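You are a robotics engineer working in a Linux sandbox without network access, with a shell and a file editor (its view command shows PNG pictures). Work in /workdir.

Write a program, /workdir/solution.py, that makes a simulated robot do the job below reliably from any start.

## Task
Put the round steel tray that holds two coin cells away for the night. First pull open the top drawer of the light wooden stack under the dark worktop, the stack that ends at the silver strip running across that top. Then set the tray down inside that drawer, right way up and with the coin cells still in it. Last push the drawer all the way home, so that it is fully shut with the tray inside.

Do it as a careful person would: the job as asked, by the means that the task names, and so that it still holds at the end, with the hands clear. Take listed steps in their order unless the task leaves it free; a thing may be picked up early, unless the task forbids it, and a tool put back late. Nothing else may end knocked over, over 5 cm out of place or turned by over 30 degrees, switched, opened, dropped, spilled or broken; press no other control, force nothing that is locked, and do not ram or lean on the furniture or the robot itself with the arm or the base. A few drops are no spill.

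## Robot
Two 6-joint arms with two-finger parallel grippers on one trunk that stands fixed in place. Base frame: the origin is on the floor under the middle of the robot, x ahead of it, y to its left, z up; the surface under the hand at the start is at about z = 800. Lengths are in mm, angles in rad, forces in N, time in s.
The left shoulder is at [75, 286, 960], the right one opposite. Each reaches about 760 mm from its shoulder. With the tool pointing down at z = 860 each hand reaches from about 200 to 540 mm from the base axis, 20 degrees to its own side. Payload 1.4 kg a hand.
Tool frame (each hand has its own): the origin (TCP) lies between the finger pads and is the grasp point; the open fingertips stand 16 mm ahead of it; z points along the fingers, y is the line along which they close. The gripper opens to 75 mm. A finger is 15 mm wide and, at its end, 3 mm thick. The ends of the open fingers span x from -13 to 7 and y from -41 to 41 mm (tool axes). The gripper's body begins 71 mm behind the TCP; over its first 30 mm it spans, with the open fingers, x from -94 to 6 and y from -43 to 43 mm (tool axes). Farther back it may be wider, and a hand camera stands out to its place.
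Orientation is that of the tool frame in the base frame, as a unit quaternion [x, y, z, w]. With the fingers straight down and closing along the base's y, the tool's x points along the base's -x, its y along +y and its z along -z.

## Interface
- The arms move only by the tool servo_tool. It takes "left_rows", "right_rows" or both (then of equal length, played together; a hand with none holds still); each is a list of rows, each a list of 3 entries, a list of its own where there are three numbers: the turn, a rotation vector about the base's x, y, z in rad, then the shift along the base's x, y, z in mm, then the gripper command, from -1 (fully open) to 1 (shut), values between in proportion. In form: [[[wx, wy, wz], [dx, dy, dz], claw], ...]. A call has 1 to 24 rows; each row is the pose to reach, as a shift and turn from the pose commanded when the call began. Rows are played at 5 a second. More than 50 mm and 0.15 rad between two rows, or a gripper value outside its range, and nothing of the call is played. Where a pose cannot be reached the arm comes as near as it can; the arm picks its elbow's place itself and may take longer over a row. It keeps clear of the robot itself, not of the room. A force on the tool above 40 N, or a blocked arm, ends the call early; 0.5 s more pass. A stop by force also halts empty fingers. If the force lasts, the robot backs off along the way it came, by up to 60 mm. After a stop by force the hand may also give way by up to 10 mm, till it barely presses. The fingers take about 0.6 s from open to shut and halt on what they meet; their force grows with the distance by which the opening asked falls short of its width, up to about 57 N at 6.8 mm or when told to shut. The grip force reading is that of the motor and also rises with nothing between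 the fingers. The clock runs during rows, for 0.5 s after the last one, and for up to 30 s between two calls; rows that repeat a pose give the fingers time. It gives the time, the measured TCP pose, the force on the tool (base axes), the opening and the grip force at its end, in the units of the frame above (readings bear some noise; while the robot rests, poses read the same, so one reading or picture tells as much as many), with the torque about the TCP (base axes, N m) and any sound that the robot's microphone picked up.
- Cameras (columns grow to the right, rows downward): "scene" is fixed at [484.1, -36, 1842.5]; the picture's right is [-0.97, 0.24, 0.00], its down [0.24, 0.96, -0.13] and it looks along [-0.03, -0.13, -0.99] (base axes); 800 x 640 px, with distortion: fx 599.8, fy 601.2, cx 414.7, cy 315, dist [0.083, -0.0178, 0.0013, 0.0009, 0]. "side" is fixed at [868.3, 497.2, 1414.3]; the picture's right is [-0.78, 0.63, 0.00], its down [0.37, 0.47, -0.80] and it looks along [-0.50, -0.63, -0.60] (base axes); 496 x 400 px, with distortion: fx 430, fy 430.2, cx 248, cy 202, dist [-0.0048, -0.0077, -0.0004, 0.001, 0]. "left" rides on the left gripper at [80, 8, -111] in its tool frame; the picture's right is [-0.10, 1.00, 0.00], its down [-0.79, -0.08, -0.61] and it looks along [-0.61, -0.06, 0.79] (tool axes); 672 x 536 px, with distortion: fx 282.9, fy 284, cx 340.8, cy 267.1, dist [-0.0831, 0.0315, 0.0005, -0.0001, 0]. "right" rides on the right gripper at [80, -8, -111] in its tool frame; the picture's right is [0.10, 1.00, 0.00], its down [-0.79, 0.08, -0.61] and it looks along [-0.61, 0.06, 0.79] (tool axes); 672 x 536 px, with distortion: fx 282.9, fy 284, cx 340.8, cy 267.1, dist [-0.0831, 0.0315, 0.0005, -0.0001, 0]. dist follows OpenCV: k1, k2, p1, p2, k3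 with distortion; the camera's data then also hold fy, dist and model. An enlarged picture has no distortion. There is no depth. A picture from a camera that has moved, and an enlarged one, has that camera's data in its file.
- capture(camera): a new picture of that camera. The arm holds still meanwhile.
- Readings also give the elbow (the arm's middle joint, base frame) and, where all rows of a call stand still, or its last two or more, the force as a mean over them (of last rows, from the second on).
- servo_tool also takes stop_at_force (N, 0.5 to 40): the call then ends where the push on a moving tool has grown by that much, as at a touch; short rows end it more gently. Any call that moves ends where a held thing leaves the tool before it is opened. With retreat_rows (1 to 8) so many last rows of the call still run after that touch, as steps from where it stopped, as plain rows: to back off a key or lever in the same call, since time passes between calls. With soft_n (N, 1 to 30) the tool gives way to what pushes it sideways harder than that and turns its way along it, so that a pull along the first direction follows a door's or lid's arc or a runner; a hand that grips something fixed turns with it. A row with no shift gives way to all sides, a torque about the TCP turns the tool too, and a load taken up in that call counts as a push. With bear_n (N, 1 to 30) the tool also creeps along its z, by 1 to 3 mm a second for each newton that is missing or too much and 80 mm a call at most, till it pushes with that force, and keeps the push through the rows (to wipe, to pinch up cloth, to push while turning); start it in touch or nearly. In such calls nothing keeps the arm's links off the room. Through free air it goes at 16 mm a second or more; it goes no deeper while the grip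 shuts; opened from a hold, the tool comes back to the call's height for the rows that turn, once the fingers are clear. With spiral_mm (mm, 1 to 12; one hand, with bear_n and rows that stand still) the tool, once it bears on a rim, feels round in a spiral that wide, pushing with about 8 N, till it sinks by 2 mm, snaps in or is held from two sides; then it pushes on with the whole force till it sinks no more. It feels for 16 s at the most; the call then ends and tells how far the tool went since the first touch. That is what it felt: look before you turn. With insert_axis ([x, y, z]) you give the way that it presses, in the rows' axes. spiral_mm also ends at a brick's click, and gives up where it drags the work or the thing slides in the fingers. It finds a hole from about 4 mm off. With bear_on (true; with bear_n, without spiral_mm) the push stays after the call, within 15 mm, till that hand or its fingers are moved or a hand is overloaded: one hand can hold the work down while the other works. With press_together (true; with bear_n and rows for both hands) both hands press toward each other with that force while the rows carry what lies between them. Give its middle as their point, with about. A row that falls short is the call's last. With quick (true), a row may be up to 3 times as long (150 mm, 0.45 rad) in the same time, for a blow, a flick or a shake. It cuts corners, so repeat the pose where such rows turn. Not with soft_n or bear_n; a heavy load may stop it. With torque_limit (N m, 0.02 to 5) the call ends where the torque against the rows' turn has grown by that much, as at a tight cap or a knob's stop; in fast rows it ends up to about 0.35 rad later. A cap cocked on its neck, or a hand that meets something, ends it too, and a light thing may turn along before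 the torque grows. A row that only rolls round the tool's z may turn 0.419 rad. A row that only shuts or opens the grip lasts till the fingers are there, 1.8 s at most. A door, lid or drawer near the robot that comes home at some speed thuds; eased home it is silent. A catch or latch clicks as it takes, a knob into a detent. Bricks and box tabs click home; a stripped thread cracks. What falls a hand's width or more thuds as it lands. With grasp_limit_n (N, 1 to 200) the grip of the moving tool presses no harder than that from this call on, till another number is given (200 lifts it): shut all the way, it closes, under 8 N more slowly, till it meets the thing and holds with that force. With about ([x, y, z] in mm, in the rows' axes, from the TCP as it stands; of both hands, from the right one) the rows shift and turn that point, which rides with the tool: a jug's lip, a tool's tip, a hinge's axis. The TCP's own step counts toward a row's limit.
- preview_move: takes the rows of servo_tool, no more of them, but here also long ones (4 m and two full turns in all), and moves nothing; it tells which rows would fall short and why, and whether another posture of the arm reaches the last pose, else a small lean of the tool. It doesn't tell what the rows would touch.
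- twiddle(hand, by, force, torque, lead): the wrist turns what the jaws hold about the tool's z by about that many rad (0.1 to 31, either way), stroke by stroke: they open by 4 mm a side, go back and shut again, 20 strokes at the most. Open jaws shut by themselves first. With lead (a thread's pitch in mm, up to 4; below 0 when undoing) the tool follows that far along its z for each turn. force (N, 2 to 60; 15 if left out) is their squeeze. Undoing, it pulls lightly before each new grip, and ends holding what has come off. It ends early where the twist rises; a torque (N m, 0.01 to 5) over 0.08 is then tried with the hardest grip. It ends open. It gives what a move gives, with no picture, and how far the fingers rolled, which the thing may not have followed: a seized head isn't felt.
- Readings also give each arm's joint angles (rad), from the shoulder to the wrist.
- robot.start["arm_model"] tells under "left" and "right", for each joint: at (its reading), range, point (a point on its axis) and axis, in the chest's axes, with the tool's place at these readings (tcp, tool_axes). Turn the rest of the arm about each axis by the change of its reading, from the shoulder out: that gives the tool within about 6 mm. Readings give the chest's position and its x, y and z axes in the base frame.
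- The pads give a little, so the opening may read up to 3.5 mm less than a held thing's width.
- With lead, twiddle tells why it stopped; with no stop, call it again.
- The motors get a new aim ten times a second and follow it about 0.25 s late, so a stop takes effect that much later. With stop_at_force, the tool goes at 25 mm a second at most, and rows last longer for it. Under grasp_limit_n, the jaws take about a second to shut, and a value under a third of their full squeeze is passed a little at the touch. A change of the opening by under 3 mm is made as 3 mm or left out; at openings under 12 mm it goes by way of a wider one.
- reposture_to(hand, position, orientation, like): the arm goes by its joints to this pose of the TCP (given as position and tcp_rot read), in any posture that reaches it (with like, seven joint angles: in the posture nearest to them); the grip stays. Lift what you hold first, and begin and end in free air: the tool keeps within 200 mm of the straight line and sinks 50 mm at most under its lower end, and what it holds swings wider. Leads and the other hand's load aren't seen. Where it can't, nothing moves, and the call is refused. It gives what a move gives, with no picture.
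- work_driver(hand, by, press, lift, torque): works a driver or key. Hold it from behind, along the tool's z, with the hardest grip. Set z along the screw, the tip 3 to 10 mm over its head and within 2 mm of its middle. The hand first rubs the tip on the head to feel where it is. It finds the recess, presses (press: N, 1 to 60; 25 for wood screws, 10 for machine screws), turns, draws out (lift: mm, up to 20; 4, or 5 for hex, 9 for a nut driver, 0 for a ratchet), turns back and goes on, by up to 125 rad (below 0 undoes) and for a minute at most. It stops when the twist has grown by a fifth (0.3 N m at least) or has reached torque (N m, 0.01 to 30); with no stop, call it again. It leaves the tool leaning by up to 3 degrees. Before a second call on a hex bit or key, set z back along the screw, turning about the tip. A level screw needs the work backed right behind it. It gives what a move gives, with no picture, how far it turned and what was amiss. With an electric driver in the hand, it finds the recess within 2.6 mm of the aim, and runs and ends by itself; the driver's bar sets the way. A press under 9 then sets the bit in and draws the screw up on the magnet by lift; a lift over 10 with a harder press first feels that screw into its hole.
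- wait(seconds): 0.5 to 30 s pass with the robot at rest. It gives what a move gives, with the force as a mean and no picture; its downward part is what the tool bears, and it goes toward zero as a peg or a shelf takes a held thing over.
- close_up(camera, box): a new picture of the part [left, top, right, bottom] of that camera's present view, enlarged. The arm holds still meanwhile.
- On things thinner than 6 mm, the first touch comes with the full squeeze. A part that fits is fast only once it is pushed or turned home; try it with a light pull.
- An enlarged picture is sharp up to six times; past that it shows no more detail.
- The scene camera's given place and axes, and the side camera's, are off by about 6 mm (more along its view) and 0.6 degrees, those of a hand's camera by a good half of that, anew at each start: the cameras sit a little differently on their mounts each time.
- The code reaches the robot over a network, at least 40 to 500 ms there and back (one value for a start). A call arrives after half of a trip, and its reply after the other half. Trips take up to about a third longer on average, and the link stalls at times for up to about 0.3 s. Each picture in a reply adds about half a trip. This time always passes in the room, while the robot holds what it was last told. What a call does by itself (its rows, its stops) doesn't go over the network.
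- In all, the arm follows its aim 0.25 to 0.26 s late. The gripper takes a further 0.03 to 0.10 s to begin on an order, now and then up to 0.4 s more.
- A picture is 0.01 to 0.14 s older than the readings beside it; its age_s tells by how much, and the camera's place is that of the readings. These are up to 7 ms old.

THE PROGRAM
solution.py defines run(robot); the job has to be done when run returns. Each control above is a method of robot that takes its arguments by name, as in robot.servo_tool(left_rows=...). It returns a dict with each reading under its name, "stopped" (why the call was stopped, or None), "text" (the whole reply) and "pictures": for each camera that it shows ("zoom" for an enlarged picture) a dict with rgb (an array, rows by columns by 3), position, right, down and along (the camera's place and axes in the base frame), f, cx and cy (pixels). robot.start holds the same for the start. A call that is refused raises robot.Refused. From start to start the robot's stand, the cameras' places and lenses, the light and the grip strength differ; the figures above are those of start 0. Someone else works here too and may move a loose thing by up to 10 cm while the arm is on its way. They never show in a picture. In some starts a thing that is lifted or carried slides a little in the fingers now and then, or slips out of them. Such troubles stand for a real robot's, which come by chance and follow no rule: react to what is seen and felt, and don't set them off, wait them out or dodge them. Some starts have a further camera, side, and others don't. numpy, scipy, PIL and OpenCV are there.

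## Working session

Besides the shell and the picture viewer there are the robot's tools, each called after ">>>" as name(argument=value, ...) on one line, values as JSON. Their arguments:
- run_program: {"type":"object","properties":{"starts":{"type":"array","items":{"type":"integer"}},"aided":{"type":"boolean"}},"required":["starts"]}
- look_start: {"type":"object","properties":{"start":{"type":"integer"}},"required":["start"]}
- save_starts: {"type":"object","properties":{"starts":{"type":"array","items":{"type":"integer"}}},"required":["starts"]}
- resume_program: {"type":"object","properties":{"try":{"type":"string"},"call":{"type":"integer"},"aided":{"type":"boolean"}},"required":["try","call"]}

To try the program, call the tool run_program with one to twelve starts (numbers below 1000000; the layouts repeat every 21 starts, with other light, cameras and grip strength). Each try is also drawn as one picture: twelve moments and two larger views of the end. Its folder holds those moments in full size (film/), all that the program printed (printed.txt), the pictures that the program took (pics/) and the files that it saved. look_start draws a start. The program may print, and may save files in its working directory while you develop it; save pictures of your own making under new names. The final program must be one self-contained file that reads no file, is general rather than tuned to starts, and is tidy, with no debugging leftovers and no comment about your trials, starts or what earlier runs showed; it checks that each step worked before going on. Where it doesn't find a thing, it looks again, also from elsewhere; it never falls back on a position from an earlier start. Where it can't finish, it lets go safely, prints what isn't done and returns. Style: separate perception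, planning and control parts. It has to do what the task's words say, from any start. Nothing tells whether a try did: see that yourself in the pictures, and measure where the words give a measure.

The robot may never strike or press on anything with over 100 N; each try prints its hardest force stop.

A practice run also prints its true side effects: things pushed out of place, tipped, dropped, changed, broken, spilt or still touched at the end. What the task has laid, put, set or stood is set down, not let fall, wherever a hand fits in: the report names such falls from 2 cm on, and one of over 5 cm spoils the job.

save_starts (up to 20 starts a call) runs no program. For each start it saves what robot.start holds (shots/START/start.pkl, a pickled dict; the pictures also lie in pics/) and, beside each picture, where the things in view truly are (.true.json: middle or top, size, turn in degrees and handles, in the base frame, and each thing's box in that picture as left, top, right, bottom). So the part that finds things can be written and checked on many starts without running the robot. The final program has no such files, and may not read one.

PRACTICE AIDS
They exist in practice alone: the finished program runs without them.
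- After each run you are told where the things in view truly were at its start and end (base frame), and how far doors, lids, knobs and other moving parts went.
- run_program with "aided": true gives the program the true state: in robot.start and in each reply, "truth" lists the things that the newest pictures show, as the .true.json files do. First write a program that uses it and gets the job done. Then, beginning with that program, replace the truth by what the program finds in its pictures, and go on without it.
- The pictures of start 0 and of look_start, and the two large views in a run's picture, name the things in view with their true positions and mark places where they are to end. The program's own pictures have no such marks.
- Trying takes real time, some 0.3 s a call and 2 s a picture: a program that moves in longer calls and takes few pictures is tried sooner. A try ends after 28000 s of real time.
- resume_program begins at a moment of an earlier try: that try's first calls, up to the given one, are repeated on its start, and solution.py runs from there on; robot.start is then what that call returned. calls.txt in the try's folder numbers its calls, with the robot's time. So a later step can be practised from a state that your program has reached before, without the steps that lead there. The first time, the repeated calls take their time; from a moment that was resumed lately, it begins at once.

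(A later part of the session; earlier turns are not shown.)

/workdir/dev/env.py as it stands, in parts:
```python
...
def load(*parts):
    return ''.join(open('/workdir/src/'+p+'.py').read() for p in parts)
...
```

>>> run_program(starts=[0,1,2,3,4,5,6,7,8,9,10,11], aided=true)

```text
start 0: the program ran to its end; ended at 20 s after 17 calls; force stops 0; side effects: none; picture: runs/020_start0/film.png
truly, at the start (base frame, mm): left top drawer middle [687.0, -260.0, 635.0], slid to 0.0 (shut 0.0, open 360.0); steel parts dish middle [707.0, -212.0, 815.0], turned -135.0 degrees; cooling fan middle [370.0, -826.0, 814.0], turned to -0.0 degrees (shut 0.0, open 360.0); usb board middle [516.0, -762.0, 803.0], turned 84.0 degrees
truly, at the end (base frame, mm): left top drawer middle [687.0, -260.0, 635.0], slid to 0.0 (shut 0.0, open 360.0); steel parts dish middle [707.0, -212.0, 815.0], turned -135.0 degrees; coin cell middle [718.0, -201.0, 816.0], turned -135.0 degrees; coin cell middle [697.0, -223.0, 816.0], turned -135.0 degrees; nylon spudger middle [797.0, -345.0, 802.0], turned -134.0 degrees; cooling fan middle [370.0, -826.0, 814.0], turned to -0.0 degrees (shut 0.0, open 360.0); far left top drawer middle [1016.0, 69.0, 635.0], slid to 0.0 (shut 0.0, open 360.0); dust brush middle [820.0, -360.0, 808.0], turned -131.0 degrees; microfibre cloth middle [969.0, -230.0, 803.0], its own corners [[968.0, -122.0, 803.0], [865.0, -229.0, 803.0], [970.0, -334.0, 803.0], [1072.0, -227.0, 803.0]], 100% lying open
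truly, parts that move: left top drawer slides from 0 (shut) to 360 (open) mm: 0 at the start, 0 to 0 on the way, 0 at the end; cooling fan turns from 0 (shut) to 360 (open) degrees: -0 at the start, -0 to -0 on the way, -0 at the end; far left top drawer slides from 0 (shut) to 360 (open) mm: 0 at the start, 0 to 0 on the way, 0 at the end
    # Pull(side='left', right=-150, way=-1, yaw=-10, pitch=-8)
look     12.3 aim [  68.6 -148.6  733.9] at [  70.  -151.1  737.5] F [2.5 0.7 2.9] gap 74.9 0.1 je [ -5 -17  10  10  -2  -4] op 0 [0.0] [([-160.0, -41.0, 815.0], 0)]  
[0.3, 1.28, 0.0, 1.61, -1.17, 1.26, 1.52]
look     15.2 aim [  43.9 -148.5  733.3] at [  46.7 -150.   732.1] F [ 1.3 -0.1  1.9] gap 74.9 0.1 je [-4 -2  9 -6 -5 -4] op 0 [0.0] [([-160.0, -41.0, 815.0], 0)]  
[0.32, 1.34, 0.0, 1.48, -1.1, 1.28, 1.52]
look     18.3 aim [  42.  -149.6  773.3] at [  44.6 -150.2  766.5] F [-2.3 -2.3 -4.4] gap 74.9 0.1 je [ -2  15   1 -12  -1  -4] op 0 [0.0] [([-160.0, -41.0, 815.0], 0)]  
[0.32, 1.23, 0.0, 1.54, -1.05, 1.28, 1.52]
look     19.8 aim [  45. -150.  710.] at [  46.3 -150.5  711. ] F [5.6 2.3 4.8] gap 74.9 0.1 je [ -1 -13  13   8   3  -4] op 0 [0.0] [([-160.0, -41.0, 815.0], 0)]  
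[0.32, 1.41, 0.0, 1.42, -1.11, 1.28, 1.52]

start 1: the program ran to its end; ended at 19 s after 18 calls; force stops 0; side effects: none; picture: runs/020_start1/film.png
truly, at the start (base frame, mm): left top drawer middle [720.0, 156.0, 635.0], slid to 0.0 (shut 0.0, open 360.0); steel parts dish middle [672.0, 177.0, 815.0], turned -45.0 degrees; 480 GB drive middle [498.0, 654.0, 805.0], turned -41.0 degrees; 8 GB memory module middle [417.0, 728.0, 803.0], turned -51.0 degrees; far left top drawer middle [390.0, 486.0, 635.0], slid to 0.0 (shut 0.0, open 360.0); antistatic pad middle [523.0, 679.0, 801.0], turned -45.0 degrees; used 120 GB drive middle [587.0, 580.0, 805.0], turned 41.0 degrees; laptop battery pack middle [557.0, 741.0, 811.0], turned -43.0 degrees
truly, at the end (base frame, mm): left top drawer middle [720.0, 156.0, 635.0], slid to 0.0 (shut 0.0, open 360.0); steel parts dish middle [672.0, 177.0, 815.0], turned -45.0 degrees; coin cell middle [682.0, 166.0, 816.0], turned -45.0 degrees; coin cell middle [661.0, 188.0, 816.0], turned -45.0 degrees; 8 GB memory module middle [417.0, 728.0, 803.0], turned -51.0 degrees; 480 GB drive middle [498.0, 654.0, 805.0], turned -41.0 degrees; far left top drawer middle [390.0, 486.0, 635.0], slid to 0.0 (shut 0.0, open 360.0); nylon spudger middle [804.0, 267.0, 802.0], turned -44.0 degrees; antistatic pad middle [523.0, 679.0, 801.0], turned -45.0 degrees; left second drawer middle [717.0, 154.0, 408.0], slid to 0.0 (shut 0.0, open 360.0); used 120 GB drive middle [587.0, 580.0, 805.0], turned 41.0 degrees; dust brush middle [820.0, 290.0, 808.0], turned -41.0 degrees
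truly, parts that move: left top drawer slides from 0 (shut) to 360 (open) mm: 0 at the start, 0 to 0 on the way, 0 at the end; far left top drawer slides from 0 (shut) to 360 (open) mm: 0 at the start, 0 to 0 on the way, 0 at the end; left second drawer slides from 0 (shut) to 360 (open) mm: 0 at the start, 0 to 0 on the way, 0 at the end
    # Pull(side='right', right=150, way=1, yaw=-5, pitch=-4)
look     11.2 aim [ 67.6 148.2 734.4] at [ 68.9 149.7 738.5] F [ 3.2 -1.   3.1] gap 75.0 0.2 je [ -4 -14  10   2  -3  -6] op 0 [0.0] [([-158.0, -32.0, 815.0], 0)]  
[0.11, 1.28, 0.0, 1.61, -1.16, 1.07, 1.49]
look     13.8 aim [ 44.2 148.6 735.3] at [ 46.2 148.9 732.4] F [ 2.1  0.7 -0.1] gap 75.0 0.0 je [-3  3  2 -3 -3 -4] op 0 [0.0] [([-158.0, -32.0, 815.0], 0)]  
[0.14, 1.34, 0.0, 1.49, -1.09, 1.1, 1.5]
look     15.6 aim [ 43.6 149.2 771.6] at [ 46.1 149.6 763.5] F [-3.8  3.  -3.9] gap 75.0 0.1 je [ -4  18  -4 -12  -4  -4] op 0 [0.0] [([-158.0, -32.0, 815.0], 0)]  
[0.14, 1.23, 0.0, 1.55, -1.06, 1.1, 1.5]
look     18.6 aim [ 45.2 149.3 705.4] at [ 44.3 151.2 711.6] F [ 2.3 -1.3  3.6] gap 75.0 0.2 je [ -1 -19   8   8  -2  -4] op 0 [0.0] [([-158.0, -32.0, 815.0], 0)]  
[0.14, 1.42, 0.0, 1.42, -1.11, 1.1, 1.5]

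start 2: the program ran to its end; ended at 24 s after 18 calls; force stops 0; side effects: none; picture: runs/020_start2/film.png
truly, at the start (base frame, mm): left top drawer middle [651.0, -225.0, 635.0], slid to 0.0 (shut 0.0, open 360.0); steel parts dish middle [672.0, -177.0, 815.0], turned -135.0 degrees; cooling fan middle [335.0, -791.0, 814.0], turned to -0.0 degrees (shut 0.0, open 360.0); usb board middle [480.0, -727.0, 803.0], turned 84.0 degrees; clock battery middle [434.0, -806.0, 819.0], turned -130.0 degrees; clock battery lead middle [425.0, -835.0, 818.0]; opened laptop middle [288.0, -897.0, 814.0], turned -130.0 degrees
truly, at the end (base frame, mm): left top drawer middle [651.0, -225.0, 635.0], slid to 0.0 (shut 0.0, open 360.0); steel parts dish middle [672.0, -177.0, 815.0], turned -135.0 degrees; coin cell middle [682.0, -166.0, 816.0], turned -135.0 degrees; coin cell middle [661.0, -187.0, 816.0], turned -135.0 degrees; cooling fan middle [335.0, -791.0, 814.0], turned to -0.0 degrees (shut 0.0, open 360.0); usb board middle [480.0, -727.0, 803.0], turned 84.0 degrees; nylon spudger middle [761.0, -309.0, 802.0], turned -134.0 degrees; clock battery middle [434.0, -806.0, 819.0], turned -130.0 degrees; far left top drawer middle [980.0, 105.0, 635.0], slid to 0.0 (shut 0.0, open 360.0); dust brush middle [785.0, -325.0, 808.0], turned -131.0 degrees; microfibre cloth middle [934.0, -195.0, 803.0], its own corners [[932.0, -87.0, 803.0], [830.0, -194.0, 803.0], [935.0, -299.0, 803.0], [1037.0, -191.0, 803.0]], 100% lying open; opened laptop middle [288.0, -897.0, 814.0], turned -130.0 degrees
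truly, parts that move: left top drawer slides from 0 (shut) to 360 (open) mm: 0 at the start, 0 to 0 on the way, 0 at the end; cooling fan turns from 0 (shut) to 360 (open) degrees: -0 at the start, -0 to -0 on the way, -0 at the end; far left top drawer slides from 0 (shut) to 360 (open) mm: 0 at the start, 0 to 0 on the way, 0 at the end
    # Pull(side='left', right=-150, way=-1, yaw=-15, pitch=-6)
look     13.0 aim [  68.7 -149.5  734.8] at [  69.6 -150.5  738.2] F [3.  0.5 6.1] gap 75.0 0.1 je [ -2 -12  10   1  -1  -5] op 0 [0.0] [([-171.0, -39.0, 815.0], 0)]  
[0.23, 1.21, 0.0, 1.89, -1.38, 1.2, 1.51]
look     16.7 aim [  44.3 -150.6  734.2] at [  46.5 -149.4  731.3] F [ 0.7 -0.1 -1. ] gap 75.0 0.0 je [ 0  3  8 -8  0 -3] op 0 [0.0] [([-171.0, -39.0, 815.0], 0)]  
[0.26, 1.25, 0.0, 1.78, -1.31, 1.23, 1.52]
look     20.6 aim [  42.8 -149.8  770.6] at [  46.1 -149.5  763.5] F [ 0.3 -1.3 -2.8] gap 75.0 0.0 je [-3 15  1 -9 -3 -4] op 0 [0.0] [([-171.0, -39.0, 815.0], 0)]  
[0.26, 1.14, 0.0, 1.84, -1.25, 1.23, 1.52]
look     23.6 aim [  44.5 -148.6  708. ] at [  44.9 -150.   710.2] F [2.6 1.  3.1] gap 75.0 0.0 je [ -4 -12   5  12  -4  -4] op 0 [0.0] [([-171.0, -39.0, 815.0], 0)]  
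[0.26, 1.33, 0.0, 1.72, -1.32, 1.23, 1.52]

start 3: the program ran to its end; ended at 20 s after 17 calls; force stops 0; side effects: none; picture: runs/020_start3/film.png
truly, at the start (base frame, mm): left top drawer middle [687.0, -260.0, 635.0], slid to 0.0 (shut 0.0, open 360.0); steel parts dish middle [707.0, -212.0, 815.0], turned -135.0 degrees; coin cell middle [697.0, -223.0, 816.0], turned -135.0 degrees
truly, at the end (base frame, mm): left top drawer middle [687.0, -260.0, 635.0], slid to 0.0 (shut 0.0, open 360.0); steel parts dish middle [707.0, -212.0, 815.0], turned -135.0 degrees; coin cell middle [718.0, -202.0, 816.0], turned -135.0 degrees; coin cell middle [697.0, -223.0, 816.0], turned -135.0 degrees; nylon spudger middle [797.0, -345.0, 802.0], turned -134.0 degrees; cooling fan middle [370.0, -826.0, 814.0], turned to -0.0 degrees (shut 0.0, open 360.0); dust brush middle [820.0, -361.0, 808.0], turned -131.0 degrees; far left top drawer middle [1016.0, 69.0, 635.0], slid to 0.0 (shut 0.0, open 360.0); microfibre cloth middle [969.0, -230.0, 803.0], its own corners [[968.0, -122.0, 803.0], [865.0, -230.0, 803.0], [970.0, -334.0, 803.0], [1072.0, -227.0, 803.0]], 100% lying open; usb board middle [515.0, -762.0, 803.0], turned 84.0 degrees
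truly, parts that move: left top drawer slides from 0 (shut) to 360 (open) mm: 0 at the start, 0 to 0 on the way, 0 at the end; cooling fan turns from 0 (shut) to 360 (open) degrees: -0 at the start, -0 to -0 on the way, -0 at the end; far left top drawer slides from 0 (shut) to 360 (open) mm: 0 at the start, 0 to 0 on the way, 0 at the end
    # Pull(side='left', right=-150, way=-1, yaw=-10, pitch=-10)
look     13.1 aim [  68.4 -148.1  732.6] at [  69.5 -150.3  735.7] F [3.2 0.5 2.9] gap 75.1 0.1 je [ -6 -13   5  13 -12  -5] op 0 [0.0] [([-162.0, -54.0, 815.0], 0)]  
[0.32, 1.28, 0.0, 1.64, -1.2, 1.27, 1.52]
look     16.0 aim [  44.  -148.1  734.1] at [  45.9 -149.3  732.3] F [-1.6 -1.4 -3.4] gap 75.1 0.1 je [ -5   3   0   0 -12  -8] op 0 [0.0] [([-162.0, -54.0, 815.0], 0)]  
[0.34, 1.33, 0.0, 1.52, -1.13, 1.3, 1.52]
look     18.1 aim [  44.5 -149.6  769.9] at [  46.1 -149.4  763.6] F [-3.1 -2.  -5.1] gap 75.1 0.1 je [-2 14 -4 -7 -9 -5] op 0 [0.0] [([-162.0, -54.0, 815.0], 0)]  
[0.34, 1.22, 0.0, 1.58, -1.09, 1.3, 1.53]
look     19.4 aim [  45. -150.  710.] at [  44.7 -150.6  711.6] F [5.6 2.7 6.1] gap 75.1 0.1 je [ -3 -10   1  20  -7  -5] op 0 [0.0] [([-162.0, -54.0, 815.0], 0)]  
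[0.34, 1.4, 0.0, 1.45, -1.13, 1.3, 1.53]

start 4: the program ran to its end; ended at 22 s after 20 calls; force stops 0; side effects: none; picture: runs/020_start4/film.png
truly, at the start (base frame, mm): left top drawer middle [720.0, 156.0, 635.0], slid to 0.0 (shut 0.0, open 360.0); steel parts dish middle [672.0, 177.0, 815.0], turned -45.0 degrees; 480 GB drive middle [498.0, 654.0, 805.0], turned -41.0 degrees; 8 GB memory module middle [417.0, 728.0, 803.0], turned -51.0 degrees; far left top drawer middle [390.0, 486.0, 635.0], slid to 0.0 (shut 0.0, open 360.0); antistatic pad middle [523.0, 679.0, 801.0], turned -45.0 degrees; used 120 GB drive middle [587.0, 580.0, 805.0], turned 41.0 degrees; laptop battery pack middle [557.0, 741.0, 811.0], turned -43.0 degrees
truly, at the end (base frame, mm): left top drawer middle [720.0, 156.0, 635.0], slid to 0.0 (shut 0.0, open 360.0); steel parts dish middle [672.0, 177.0, 815.0], turned -45.0 degrees; coin cell middle [682.0, 166.0, 816.0], turned -45.0 degrees; coin cell middle [661.0, 188.0, 816.0], turned -45.0 degrees; 8 GB memory module middle [417.0, 728.0, 803.0], turned -51.0 degrees; 480 GB drive middle [498.0, 654.0, 805.0], turned -41.0 degrees; far left top drawer middle [390.0, 486.0, 635.0], slid to 0.0 (shut 0.0, open 360.0); antistatic pad middle [523.0, 679.0, 801.0], turned -45.0 degrees; nylon spudger middle [804.0, 267.0, 802.0], turned -44.0 degrees; used 120 GB drive middle [587.0, 580.0, 805.0], turned 41.0 degrees; left second drawer middle [717.0, 154.0, 408.0], slid to 0.0 (shut 0.0, open 360.0); dust brush middle [820.0, 290.0, 808.0], turned -41.0 degrees; laptop battery pack middle [557.0, 741.0, 811.0], turned -43.0 degrees
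truly, parts that move: left top drawer slides from 0 (shut) to 360 (open) mm: 0 at the start, 0 to 0 on the way, 0 at the end; far left top drawer slides from 0 (shut) to 360 (open) mm: 0 at the start, 0 to 0 on the way, 0 at the end; left second drawer slides from 0 (shut) to 360 (open) mm: 0 at the start, 0 to 0 on the way, 0 at the end
    # Pull(side='right', right=150, way=1, yaw=0, pitch=-6)
look     12.7 aim [ 68.3 148.2 731.5] at [ 69.4 151.1 736.8] F [-1.1  0.9  0.4] gap 75.1 0.0 je [ -6 -14   7   3  -4  -4] op 0 [0.0] [([-149.0, -50.0, 815.0], 0)]  
[0.09, 1.32, 0.0, 1.5, -1.1, 1.06, 1.49]
look     15.5 aim [ 43.7 148.1 731.4] at [ 45.1 149.9 733.4] F [1.6 0.3 1.8] gap 75.1 0.0 je [ -4  -3   5 -11  -5  -6] op 0 [0.0] [([-149.0, -50.0, 815.0], 0)]  
[0.12, 1.38, 0.0, 1.38, -1.04, 1.09, 1.49]
look     18.5 aim [ 41.8 150.2 773.5] at [ 45.5 149.9 764.3] F [-0.6  1.7 -2.8] gap 75.1 0.0 je [ -3  18   4 -12  -4  -6] op 0 [0.0] [([-149.0, -50.0, 815.0], 0)]  
[0.12, 1.27, 0.0, 1.45, -0.98, 1.09, 1.49]
look     21.8 aim [ 44.1 149.5 705. ] at [ 44.5 150.9 710.9] F [ 2.6 -2.   3.7] gap 75.1 0.2 je [ -2 -18  13  -2  -2  -6] op 0 [0.0] [([-149.0, -50.0, 815.0], 0)]  
[0.12, 1.46, 0.0, 1.31, -1.04, 1.09, 1.49]

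start 5: the program ran to its end; ended at 20 s after 18 calls; force stops 0; side effects: none; picture: runs/020_start5/film.png
truly, at the start (base frame, mm): left top drawer middle [651.0, -225.0, 635.0], slid to 0.0 (shut 0.0, open 360.0); steel parts dish middle [672.0, -177.0, 815.0], turned -135.0 degrees; coin cell middle [661.0, -187.0, 816.0], turned -135.0 degrees; coin cell middle [682.0, -166.0, 816.0], turned -135.0 degrees
truly, at the end (base frame, mm): left top drawer middle [651.0, -225.0, 635.0], slid to 0.0 (shut 0.0, open 360.0); steel parts dish middle [672.0, -177.0, 815.0], turned -135.0 degrees; coin cell middle [682.0, -166.0, 816.0], turned -135.0 degrees; coin cell middle [661.0, -187.0, 816.0], turned -135.0 degrees; cooling fan middle [335.0, -791.0, 814.0], turned to -0.0 degrees (shut 0.0, open 360.0); usb board middle [480.0, -727.0, 803.0], turned 84.0 degrees; nylon spudger middle [761.0, -309.0, 802.0], turned -134.0 degrees; far left top drawer middle [980.0, 104.0, 635.0], slid to 0.0 (shut 0.0, open 360.0); clock battery middle [433.0, -806.0, 819.0], turned -130.0 degrees; dust brush middle [785.0, -325.0, 808.0], turned -131.0 degrees; microfibre cloth middle [934.0, -195.0, 803.0], its own corners [[932.0, -87.0, 803.0], [830.0, -194.0, 803.0], [935.0, -299.0, 803.0], [1037.0, -192.0, 803.0]], 100% lying open; left second drawer middle [649.0, -222.0, 408.0], slid to 0.0 (shut 0.0, open 360.0); opened laptop middle [288.0, -897.0, 814.0], turned -130.0 degrees
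truly, parts that move: left top drawer slides from 0 (shut) to 360 (open) mm: 0 at the start, 0 to 0 on the way, 0 at the end; cooling fan turns from 0 (shut) to 360 (open) degrees: -0 at the start, -0 to -0 on the way, -0 at the end; far left top drawer slides from 0 (shut) to 360 (open) mm: 0 at the start, 0 to 0 on the way, 0 at the end; left second drawer slides from 0 (shut) to 360 (open) mm: 0 at the start, 0 to 0 on the way, 0 at the end
    # Pull(side='left', right=-150, way=-1, yaw=-15, pitch=-6)
look     11.6 aim [  68.  -149.6  735.5] at [  69.2 -150.7  738.5] F [2.7 1.  3.8] gap 75.0 0.0 je [ -3 -13  12   2  -1  -3] op 0 [0.0] [([-164.0, -45.0, 815.0], 0)]  
[0.25, 1.21, 0.0, 1.88, -1.37, 1.23, 1.52]
look     14.4 aim [  44.3 -148.7  733.5] at [  45.4 -149.8  733.9] F [ 1.1 -0.4  0.5] gap 75.0 0.0 je [-2  0  5 -7  0 -5] op 0 [0.0] [([-164.0, -45.0, 815.0], 0)]  
[0.28, 1.25, 0.0, 1.77, -1.31, 1.25, 1.52]
look     17.3 aim [  43.1 -149.5  771.2] at [  46.2 -150.2  763.4] F [-2.8 -2.4 -6.1] gap 75.0 0.2 je [ -4  18   1 -11   0  -5] op 0 [0.0] [([-164.0, -45.0, 815.0], 0)]  
[0.28, 1.14, 0.0, 1.83, -1.25, 1.25, 1.52]
look     19.7 aim [  43.7 -150.2  708.5] at [  44.3 -150.9  711.6] F [3.5 2.2 4.7] gap 75.0 0.1 je [  0 -14  11   4   2  -4] op 0 [0.0] [([-164.0, -45.0, 815.0], 0)]  
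[0.28, 1.33, 0.0, 1.7, -1.32, 1.25, 1.52]

start 6: the program ran to its end; ended at 21 s after 19 calls; force stops 0; side effects: none; picture: runs/020_start6/film.png
truly, at the start (base frame, mm): left top drawer middle [687.0, -260.0, 635.0], slid to 0.0 (shut 0.0, open 360.0); steel parts dish middle [707.0, -212.0, 815.0], turned -135.0 degrees; coin cell middle [697.0, -223.0, 816.0], turned -135.0 degrees; coin cell middle [718.0, -201.0, 816.0], turned -135.0 degrees
truly, at the end (base frame, mm): left top drawer middle [687.0, -260.0, 635.0], slid to 0.0 (shut 0.0, open 360.0); steel parts dish middle [707.0, -212.0, 815.0], turned -135.0 degrees; coin cell middle [718.0, -201.0, 816.0], turned -135.0 degrees; coin cell middle [697.0, -223.0, 816.0], turned -135.0 degrees; nylon spudger middle [797.0, -345.0, 802.0], turned -134.0 degrees; far left top drawer middle [1016.0, 69.0, 635.0], slid to 0.0 (shut 0.0, open 360.0); dust brush middle [820.0, -360.0, 808.0], turned -131.0 degrees; microfibre cloth middle [969.0, -230.0, 803.0], its own corners [[968.0, -122.0, 803.0], [865.0, -229.0, 803.0], [970.0, -334.0, 803.0], [1072.0, -227.0, 803.0]], 100% lying open; cooling fan middle [370.0, -826.0, 814.0], turned to -0.0 degrees (shut 0.0, open 360.0); left second drawer middle [684.0, -257.0, 408.0], slid to 0.0 (shut 0.0, open 360.0); usb board middle [516.0, -762.0, 803.0], turned 84.0 degrees
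truly, parts that move: left top drawer slides from 0 (shut) to 360 (open) mm: 0 at the start, 0 to 0 on the way, 0 at the end; cooling fan turns from 0 (shut) to 360 (open) degrees: -0 at the start, -0 to -0 on the way, -0 at the end; far left top drawer slides from 0 (shut) to 360 (open) mm: 0 at the start, 0 to 0 on the way, 0 at the end; left second drawer slides from 0 (shut) to 360 (open) mm: 0 at the start, 0 to 0 on the way, 0 at the end
    # Pull(side='left', right=-150, way=-1, yaw=-5, pitch=-12)
look     13.3 aim [  69.6 -149.5  733.9] at [  68.9 -150.4  738.4] F [1.6 0.4 2.6] gap 75.0 0.1 je [ -1 -14   4  10  -3  -2] op 0 [0.0] [([-144.0, -42.0, 815.0], 0)]  
[0.32, 1.3, 0.0, 1.55, -1.14, 1.29, 1.53]
look     16.0 aim [  43.8 -147.9  733.7] at [  45.6 -148.8  732.8] F [ 0.8 -0.5 -1.1] gap 75.0 0.1 je [-3 -1  5 -4 -7 -4] op 0 [0.0] [([-144.0, -42.0, 815.0], 0)]  
[0.34, 1.37, 0.0, 1.41, -1.06, 1.31, 1.53]
look     18.0 aim [  43.7 -149.9  770.1] at [  45.4 -149.4  763.2] F [-6.9 -3.1 -7. ] gap 75.0 0.0 je [-2 16 -4 -8 -4 -3] op 0 [0.0] [([-144.0, -42.0, 815.0], 0)]  
[0.34, 1.27, 0.0, 1.47, -1.02, 1.31, 1.53]
look     21.1 aim [  45.3 -148.8  705. ] at [  43.8 -150.   710.7] F [ 1.3 -0.4  3.1] gap 75.0 0.2 je [  0 -16   5  12  -4  -3] op 0 [0.0] [([-144.0, -42.0, 815.0], 0)]  
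[0.34, 1.45, 0.0, 1.33, -1.07, 1.31, 1.53]

start 7: the program ran to its end; ended at 18 s after 17 calls; force stops 0; side effects: none; picture: runs/020_start7/film.png
truly, at the start (base frame, mm): left top drawer middle [720.0, 156.0, 635.0], slid to 0.0 (shut 0.0, open 360.0); steel parts dish middle [672.0, 177.0, 815.0], turned -45.0 degrees; 480 GB drive middle [499.0, 654.0, 805.0], turned -41.0 degrees; 8 GB memory module middle [417.0, 728.0, 803.0], turned -51.0 degrees; far left top drawer middle [391.0, 485.0, 635.0], slid to 0.0 (shut 0.0, open 360.0); antistatic pad middle [523.0, 679.0, 801.0], turned -45.0 degrees; used 120 GB drive middle [587.0, 580.0, 805.0], turned 41.0 degrees; laptop battery pack middle [557.0, 741.0, 811.0], turned -43.0 degrees
truly, at the end (base frame, mm): left top drawer middle [720.0, 156.0, 635.0], slid to 0.0 (shut 0.0, open 360.0); steel parts dish middle [672.0, 177.0, 815.0], turned -45.0 degrees; coin cell middle [682.0, 166.0, 816.0], turned -45.0 degrees; coin cell middle [661.0, 187.0, 816.0], turned -45.0 degrees; 8 GB memory module middle [417.0, 728.0, 803.0], turned -51.0 degrees; 480 GB drive middle [499.0, 654.0, 805.0], turned -41.0 degrees; far left top drawer middle [391.0, 485.0, 635.0], slid to 0.0 (shut 0.0, open 360.0); nylon spudger middle [804.0, 266.0, 802.0], turned -44.0 degrees; antistatic pad middle [523.0, 679.0, 801.0], turned -45.0 degrees; left second drawer middle [717.0, 154.0, 408.0], slid to 0.0 (shut 0.0, open 360.0); used 120 GB drive middle [587.0, 580.0, 805.0], turned 41.0 degrees; dust brush middle [820.0, 290.0, 808.0], turned -41.0 degrees; laptop battery pack middle [557.0, 741.0, 811.0], turned -43.0 degrees
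truly, parts that move: left top drawer slides from 0 (shut) to 360 (open) mm: 0 at the start, 0 to 0 on the way, 0 at the end; far left top drawer slides from 0 (shut) to 360 (open) mm: 0 at the start, 0 to 0 on the way, 0 at the end; left second drawer slides from 0 (shut) to 360 (open) mm: 0 at the start, 0 to 0 on the way, 0 at the end
    # Pull(side='right', right=150, way=1, yaw=-5, pitch=-6)
look     11.1 aim [ 69.6 149.4 733.5] at [ 69.5 151.1 737.7] F [ 3.2 -2.8  4. ] gap 75.0 0.1 je [ -4 -12   2  12  -7  -3] op 0 [0.0] [([-153.0, -30.0, 815.0], 0)]  
[0.12, 1.29, 0.0, 1.59, -1.15, 1.08, 1.49]
look     13.5 aim [ 45.1 149.  731.5] at [ 44.7 150.2 735.1] F [ 3.8 -1.4  1.6] gap 75.0 0.0 je [-2 -2 -4 -9 -7 -5] op 0 [0.0] [([-153.0, -30.0, 815.0], 0)]  
[0.15, 1.35, 0.0, 1.46, -1.1, 1.11, 1.5]
look     15.3 aim [ 44.1 149.8 771.6] at [ 45.9 150.3 764.3] F [-2.6  3.2 -3. ] gap 75.0 0.1 je [ -4  22 -10 -10  -9  -5] op 0 [0.0] [([-153.0, -30.0, 815.0], 0)]  
[0.15, 1.24, 0.0, 1.53, -1.05, 1.11, 1.5]
look     17.4 aim [ 45.3 150.1 707.9] at [ 44.5 150.2 711. ] F [ 4.9 -4.   6.3] gap 75.0 0.0 je [  0 -10   2   9  -5  -5] op 0 [0.0] [([-153.0, -30.0, 815.0], 0)]  
[0.15, 1.42, 0.0, 1.4, -1.1, 1.11, 1.5]

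start 8: the program ran to its end; ended at 17 s after 16 calls; force stops 0; side effects: none; picture: runs/020_start8/film.png
truly, at the start (base frame, mm): left top drawer middle [651.0, -225.0, 635.0], slid to 0.0 (shut 0.0, open 360.0); steel parts dish middle [672.0, -177.0, 815.0], turned -135.0 degrees; cooling fan middle [335.0, -791.0, 814.0], turned to -0.0 degrees (shut 0.0, open 360.0); usb board middle [480.0, -727.0, 803.0], turned 84.0 degrees; clock battery middle [434.0, -806.0, 819.0], turned -130.0 degrees; clock battery lead middle [425.0, -835.0, 818.0]; opened laptop middle [288.0, -897.0, 814.0], turned -130.0 degrees
truly, at the end (base frame, mm): left top drawer middle [651.0, -225.0, 635.0], slid to 0.0 (shut 0.0, open 360.0); steel parts dish middle [672.0, -177.0, 815.0], turned -135.0 degrees; coin cell middle [682.0, -166.0, 816.0], turned -135.0 degrees; coin cell middle [661.0, -187.0, 816.0], turned -135.0 degrees; cooling fan middle [335.0, -791.0, 814.0], turned to -0.0 degrees (shut 0.0, open 360.0); usb board middle [480.0, -727.0, 803.0], turned 84.0 degrees; nylon spudger middle [761.0, -309.0, 802.0], turned -134.0 degrees; far left top drawer middle [980.0, 105.0, 635.0], slid to 0.0 (shut 0.0, open 360.0); clock battery middle [434.0, -806.0, 819.0], turned -130.0 degrees; dust brush middle [785.0, -325.0, 808.0], turned -131.0 degrees; microfibre cloth middle [934.0, -195.0, 803.0], its own corners [[932.0, -87.0, 803.0], [830.0, -194.0, 803.0], [935.0, -299.0, 803.0], [1037.0, -191.0, 803.0]], 100% lying open; left second drawer middle [649.0, -222.0, 408.0], slid to 0.0 (shut 0.0, open 360.0); opened laptop middle [288.0, -897.0, 814.0], turned -130.0 degrees
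truly, parts that move: left top drawer slides from 0 (shut) to 360 (open) mm: 0 at the start, 0 to 0 on the way, 0 at the end; cooling fan turns from 0 (shut) to 360 (open) degrees: -0 at the start, -0 to -0 on the way, -0 at the end; far left top drawer slides from 0 (shut) to 360 (open) mm: 0 at the start, 0 to 0 on the way, 0 at the end; left second drawer slides from 0 (shut) to 360 (open) mm: 0 at the start, 0 to 0 on the way, 0 at the end
    # Pull(side='left', right=-150, way=-1, yaw=-15, pitch=-6)
look     11.4 aim [  68.5 -151.3  734.7] at [  69.7 -150.7  736.4] F [3.1 1.8 6.3] gap 74.9 0.0 je [  0 -10  12   1   4  -7] op 0 [0.0] [([-173.0, -49.0, 815.0], 0)]  
[0.24, 1.21, 0.0, 1.92, -1.4, 1.22, 1.51]
look     13.1 aim [  44.6 -149.   731.9] at [  44.8 -150.   737.2] F [2.9 1.5 3.2] gap 74.9 0.0 je [ -2 -11   9 -11  -3  -8] op 0 [0.0] [([-173.0, -49.0, 815.0], 0)]  
[0.28, 1.24, 0.0, 1.81, -1.34, 1.24, 1.52]
look     15.0 aim [  44.2 -150.   769.7] at [  45.8 -149.7  764.3] F [-2.1 -2.2 -3.6] gap 74.9 0.0 je [ -2  16  -1 -14  -4  -8] op 0 [0.0] [([-173.0, -49.0, 815.0], 0)]  
[0.27, 1.13, 0.0, 1.87, -1.28, 1.24, 1.52]
look     16.9 aim [  44.  -149.9  708.2] at [  44.2 -150.2  710.5] F [1.8 1.5 4. ] gap 74.9 0.1 je [  0 -11   7   6  -2  -6] op 0 [0.0] [([-173.0, -49.0, 815.0], 0)]  
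[0.28, 1.32, 0.0, 1.74, -1.35, 1.24, 1.52]

start 9: the program ran to its end; ended at 19 s after 18 calls; force stops 0; side effects: none; picture: runs/020_start9/film.png
truly, at the start (base frame, mm): left top drawer middle [687.0, -260.0, 635.0], slid to 0.0 (shut 0.0, open 360.0); steel parts dish middle [707.0, -212.0, 815.0], turned -135.0 degrees; coin cell middle [697.0, -223.0, 816.0], turned -135.0 degrees; coin cell middle [718.0, -202.0, 816.0], turned -135.0 degrees
truly, at the end (base frame, mm): left top drawer middle [687.0, -260.0, 635.0], slid to 0.0 (shut 0.0, open 360.0); steel parts dish middle [707.0, -212.0, 815.0], turned -135.0 degrees; coin cell middle [718.0, -202.0, 816.0], turned -135.0 degrees; coin cell middle [697.0, -223.0, 816.0], turned -135.0 degrees; nylon spudger middle [797.0, -345.0, 802.0], turned -134.0 degrees; far left top drawer middle [1016.0, 69.0, 635.0], slid to 0.0 (shut 0.0, open 360.0); cooling fan middle [370.0, -826.0, 814.0], turned to -0.0 degrees (shut 0.0, open 360.0); dust brush middle [820.0, -361.0, 808.0], turned -131.0 degrees; microfibre cloth middle [969.0, -230.0, 803.0], its own corners [[968.0, -122.0, 803.0], [865.0, -230.0, 803.0], [970.0, -334.0, 803.0], [1072.0, -227.0, 803.0]], 100% lying open; left second drawer middle [684.0, -258.0, 408.0], slid to 0.0 (shut 0.0, open 360.0); usb board middle [515.0, -762.0, 803.0], turned 84.0 degrees
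truly, parts that move: left top drawer slides from 0 (shut) to 360 (open) mm: 0 at the start, 0 to 0 on the way, 0 at the end; cooling fan turns from 0 (shut) to 360 (open) degrees: -0 at the start, -0 to -0 on the way, -0 at the end; far left top drawer slides from 0 (shut) to 360 (open) mm: 0 at the start, 0 to 0 on the way, 0 at the end; left second drawer slides from 0 (shut) to 360 (open) mm: 0 at the start, 0 to 0 on the way, 0 at the end
    # Pull(side='left', right=-150, way=-1, yaw=-10, pitch=-10)
look     11.9 aim [  68.6 -148.   733.3] at [  70.4 -150.2  735.9] F [3.6 0.5 4.1] gap 74.9 0.0 je [ -5 -13  11   6  -3  -4] op 0 [0.0] [([-161.0, -50.0, 815.0], 0)]  
[0.31, 1.28, 0.0, 1.64, -1.2, 1.27, 1.52]
look     14.3 aim [  45.  -146.9  733.2] at [  45.5 -149.5  732.4] F [-0.5 -0.5 -2.1] gap 74.9 0.0 je [-5  3 -6  3 -2 -8] op 0 [0.0] [([-161.0, -50.0, 815.0], 0)]  
[0.34, 1.34, 0.0, 1.5, -1.12, 1.3, 1.52]
look     16.9 aim [  42.8 -149.7  772.2] at [  45.7 -149.9  764.6] F [-1.9 -1.6 -3.9] gap 74.9 0.0 je [ -1  16   3 -15  -1  -7] op 0 [0.0] [([-161.0, -50.0, 815.0], 0)]  
[0.34, 1.23, 0.0, 1.57, -1.08, 1.3, 1.52]
look     19.0 aim [  44.6 -147.6  708.4] at [  44.4 -149.9  711.5] F [6.3 2.5 7.1] gap 74.9 0.0 je [ -4 -11   3   8  -2  -7] op 0 [0.0] [([-161.0, -50.0, 815.0], 0)]  
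[0.34, 1.41, 0.0, 1.44, -1.13, 1.3, 1.52]

start 10: the program ran to its end; ended at 19 s after 17 calls; force stops 0; side effects: none; picture: runs/020_start10/film.png
truly, at the start (base frame, mm): left top drawer middle [720.0, 156.0, 635.0], slid to 0.0 (shut 0.0, open 360.0); steel parts dish middle [672.0, 177.0, 815.0], turned -45.0 degrees; 480 GB drive middle [498.0, 654.0, 805.0], turned -41.0 degrees; 8 GB memory module middle [417.0, 728.0, 803.0], turned -51.0 degrees; far left top drawer middle [390.0, 486.0, 635.0], slid to 0.0 (shut 0.0, open 360.0); antistatic pad middle [523.0, 679.0, 801.0], turned -45.0 degrees; used 120 GB drive middle [587.0, 580.0, 805.0], turned 41.0 degrees; laptop battery pack middle [557.0, 741.0, 811.0], turned -43.0 degrees
truly, at the end (base frame, mm): left top drawer middle [720.0, 156.0, 635.0], slid to 0.0 (shut 0.0, open 360.0); steel parts dish middle [672.0, 177.0, 815.0], turned -45.0 degrees; coin cell middle [682.0, 166.0, 816.0], turned -45.0 degrees; coin cell middle [661.0, 188.0, 816.0], turned -45.0 degrees; 8 GB memory module middle [417.0, 728.0, 803.0], turned -51.0 degrees; 480 GB drive middle [498.0, 654.0, 805.0], turned -41.0 degrees; far left top drawer middle [390.0, 486.0, 635.0], slid to 0.0 (shut 0.0, open 360.0); antistatic pad middle [523.0, 679.0, 801.0], turned -45.0 degrees; used 120 GB drive middle [587.0, 580.0, 805.0], turned 41.0 degrees; nylon spudger middle [804.0, 267.0, 802.0], turned -44.0 degrees
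truly, parts that move: left top drawer slides from 0 (shut) to 360 (open) mm: 0 at the start, 0 to 0 on the way, 0 at the end; far left top drawer slides from 0 (shut) to 360 (open) mm: 0 at the start, 0 to 0 on the way, 0 at the end
    # Pull(side='right', right=150, way=1, yaw=0, pitch=-4)
look     11.9 aim [ 69.  148.6 733. ] at [ 68.5 151.5 739.9] F [0.2 0.5 2.2] gap 75.1 0.0 je [ -4 -16   2   8  -5  -4] op 0 [0.0] [([-166.0, -63.0, 815.0], 0)]  
[0.05, 1.31, 0.0, 1.52, -1.1, 1.01, 1.48]
look     13.8 aim [ 44.8 150.5 731.1] at [ 44.5 150.4 737.7] F [ 3.4 -2.4  4.1] gap 75.1 0.1 je [ -1 -16  12  -7  -6  -4] op 0 [0.0] [([-166.0, -63.0, 815.0], 0)]  
[0.08, 1.36, 0.0, 1.4, -1.04, 1.04, 1.48]
look     16.8 aim [ 43.  151.1 772.3] at [ 45.  149.8 764.8] F [-1.7  2.1 -2.3] gap 75.1 0.1 je [ -2  17  -1 -11  -5  -5] op 0 [0.0] [([-166.0, -63.0, 815.0], 0)]  
[0.08, 1.26, 0.0, 1.47, -0.99, 1.04, 1.48]
look     18.3 aim [ 45. 150. 710.] at [ 46.1 148.8 710.2] F [ 3.5 -4.2  4.8] gap 75.1 0.1 je [ -1 -11   9  12  -4  -4] op 0 [0.0] [([-166.0, -63.0, 815.0], 0)]  
[0.08, 1.44, 0.0, 1.34, -1.04, 1.04, 1.48]

start 11: the program ran to its end; ended at 21 s after 18 calls; force stops 0; side effects: none; picture: runs/020_start11/film.png
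truly, at the start (base frame, mm): left top drawer middle [651.0, -225.0, 635.0], slid to 0.0 (shut 0.0, open 360.0); steel parts dish middle [672.0, -177.0, 815.0], turned -135.0 degrees; cooling fan middle [335.0, -791.0, 814.0], turned to -0.0 degrees (shut 0.0, open 360.0); usb board middle [480.0, -727.0, 803.0], turned 84.0 degrees; clock battery middle [434.0, -806.0, 819.0], turned -130.0 degrees; clock battery lead middle [425.0, -835.0, 818.0]; opened laptop middle [288.0, -897.0, 814.0], turned -130.0 degrees
truly, at the end (base frame, mm): left top drawer middle [651.0, -225.0, 635.0], slid to 0.0 (shut 0.0, open 360.0); steel parts dish middle [672.0, -177.0, 815.0], turned -135.0 degrees; coin cell middle [682.0, -166.0, 816.0], turned -135.0 degrees; coin cell middle [661.0, -187.0, 816.0], turned -135.0 degrees; cooling fan middle [335.0, -791.0, 814.0], turned to -0.0 degrees (shut 0.0, open 360.0); nylon spudger middle [761.0, -309.0, 802.0], turned -134.0 degrees; usb board middle [480.0, -727.0, 803.0], turned 84.0 degrees; far left top drawer middle [980.0, 105.0, 635.0], slid to 0.0 (shut 0.0, open 360.0); dust brush middle [785.0, -325.0, 808.0], turned -131.0 degrees; microfibre cloth middle [934.0, -195.0, 803.0], its own corners [[932.0, -87.0, 803.0], [830.0, -194.0, 803.0], [935.0, -299.0, 803.0], [1037.0, -191.0, 803.0]], 100% lying open; clock battery middle [434.0, -806.0, 819.0], turned -130.0 degrees; left second drawer middle [649.0, -222.0, 408.0], slid to 0.0 (shut 0.0, open 360.0); opened laptop middle [288.0, -897.0, 814.0], turned -130.0 degrees
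truly, parts that move: left top drawer slides from 0 (shut) to 360 (open) mm: 0 at the start, 0 to 0 on the way, 0 at the end; cooling fan turns from 0 (shut) to 360 (open) degrees: -0 at the start, -0 to -0 on the way, -0 at the end; far left top drawer slides from 0 (shut) to 360 (open) mm: 0 at the start, 0 to 0 on the way, 0 at the end; left second drawer slides from 0 (shut) to 360 (open) mm: 0 at the start, 0 to 0 on the way, 0 at the end
    # Pull(side='left', right=-150, way=-1, yaw=-15, pitch=-6)
look     13.2 aim [  68.2 -149.4  733.8] at [  69.9 -149.7  736. ] F [-0.8 -1.1 -0.6] gap 75.1 0.0 je [ -2 -13  11   6   0  -2] op 0 [0.0] [([-155.0, -50.0, 815.0], 0)]  
[0.27, 1.22, 0.0, 1.84, -1.34, 1.24, 1.52]
look     16.3 aim [  42.9 -148.9  733.4] at [  44.3 -149.8  735.2] F [-0.2 -0.8 -0.4] gap 75.1 0.1 je [-5 -8  7 -2 -7 -4] op 0 [0.0] [([-155.0, -50.0, 815.0], 0)]  
[0.3, 1.26, 0.0, 1.73, -1.27, 1.26, 1.52]
look     18.7 aim [  44.4 -149.3  769.2] at [  45.7 -149.9  764. ] F [-3.7 -1.8 -6.5] gap 75.1 0.1 je [-3 12 -7  0 -5 -4] op 0 [0.0] [([-155.0, -50.0, 815.0], 0)]  
[0.3, 1.15, 0.0, 1.79, -1.22, 1.26, 1.52]
look     21.1 aim [  45.3 -149.6  707.6] at [  44.3 -150.8  710.5] F [1.9 0.8 4. ] gap 75.1 0.1 je [ -1 -16   2  22  -3  -4] op 0 [0.0] [([-155.0, -50.0, 815.0], 0)]  
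[0.3, 1.34, 0.0, 1.66, -1.28, 1.26, 1.52]
```

```bash
cd /workdir; ls runs/020_start0 runs/020_start0/pics; python3 - <<'EOF'
import pickle,cv2,numpy as np
rows=[]
for k in (1,):
    ims=[cv2.resize(pickle.load(open(f'runs/020_start{s}/lip.pkl','rb'))[k]['pic']['rgb'][:430,100:580,::-1],None,fx=1,fy=1) for s in range(12)]
    cv2.imwrite('pics/m.png',np.vstack([np.hstack(ims[i:i+4]) for i in (0,4,8)]))
EOF
```

```text
runs/020_start0:
calls.txt
film
film.png
lip.pkl
pics
printed.txt
solution.py

runs/020_start0/pics:
000_left.json
000_left.png
000_right.json
000_right.png
000_scene.json
000_scene.png
000_side.json
000_side.png
004_scene.json
004_scene.png
009_left.json
009_left.png
013_left.json
013_left.png
018_left.json
018_left.png
020_left.json
020_left.png
```

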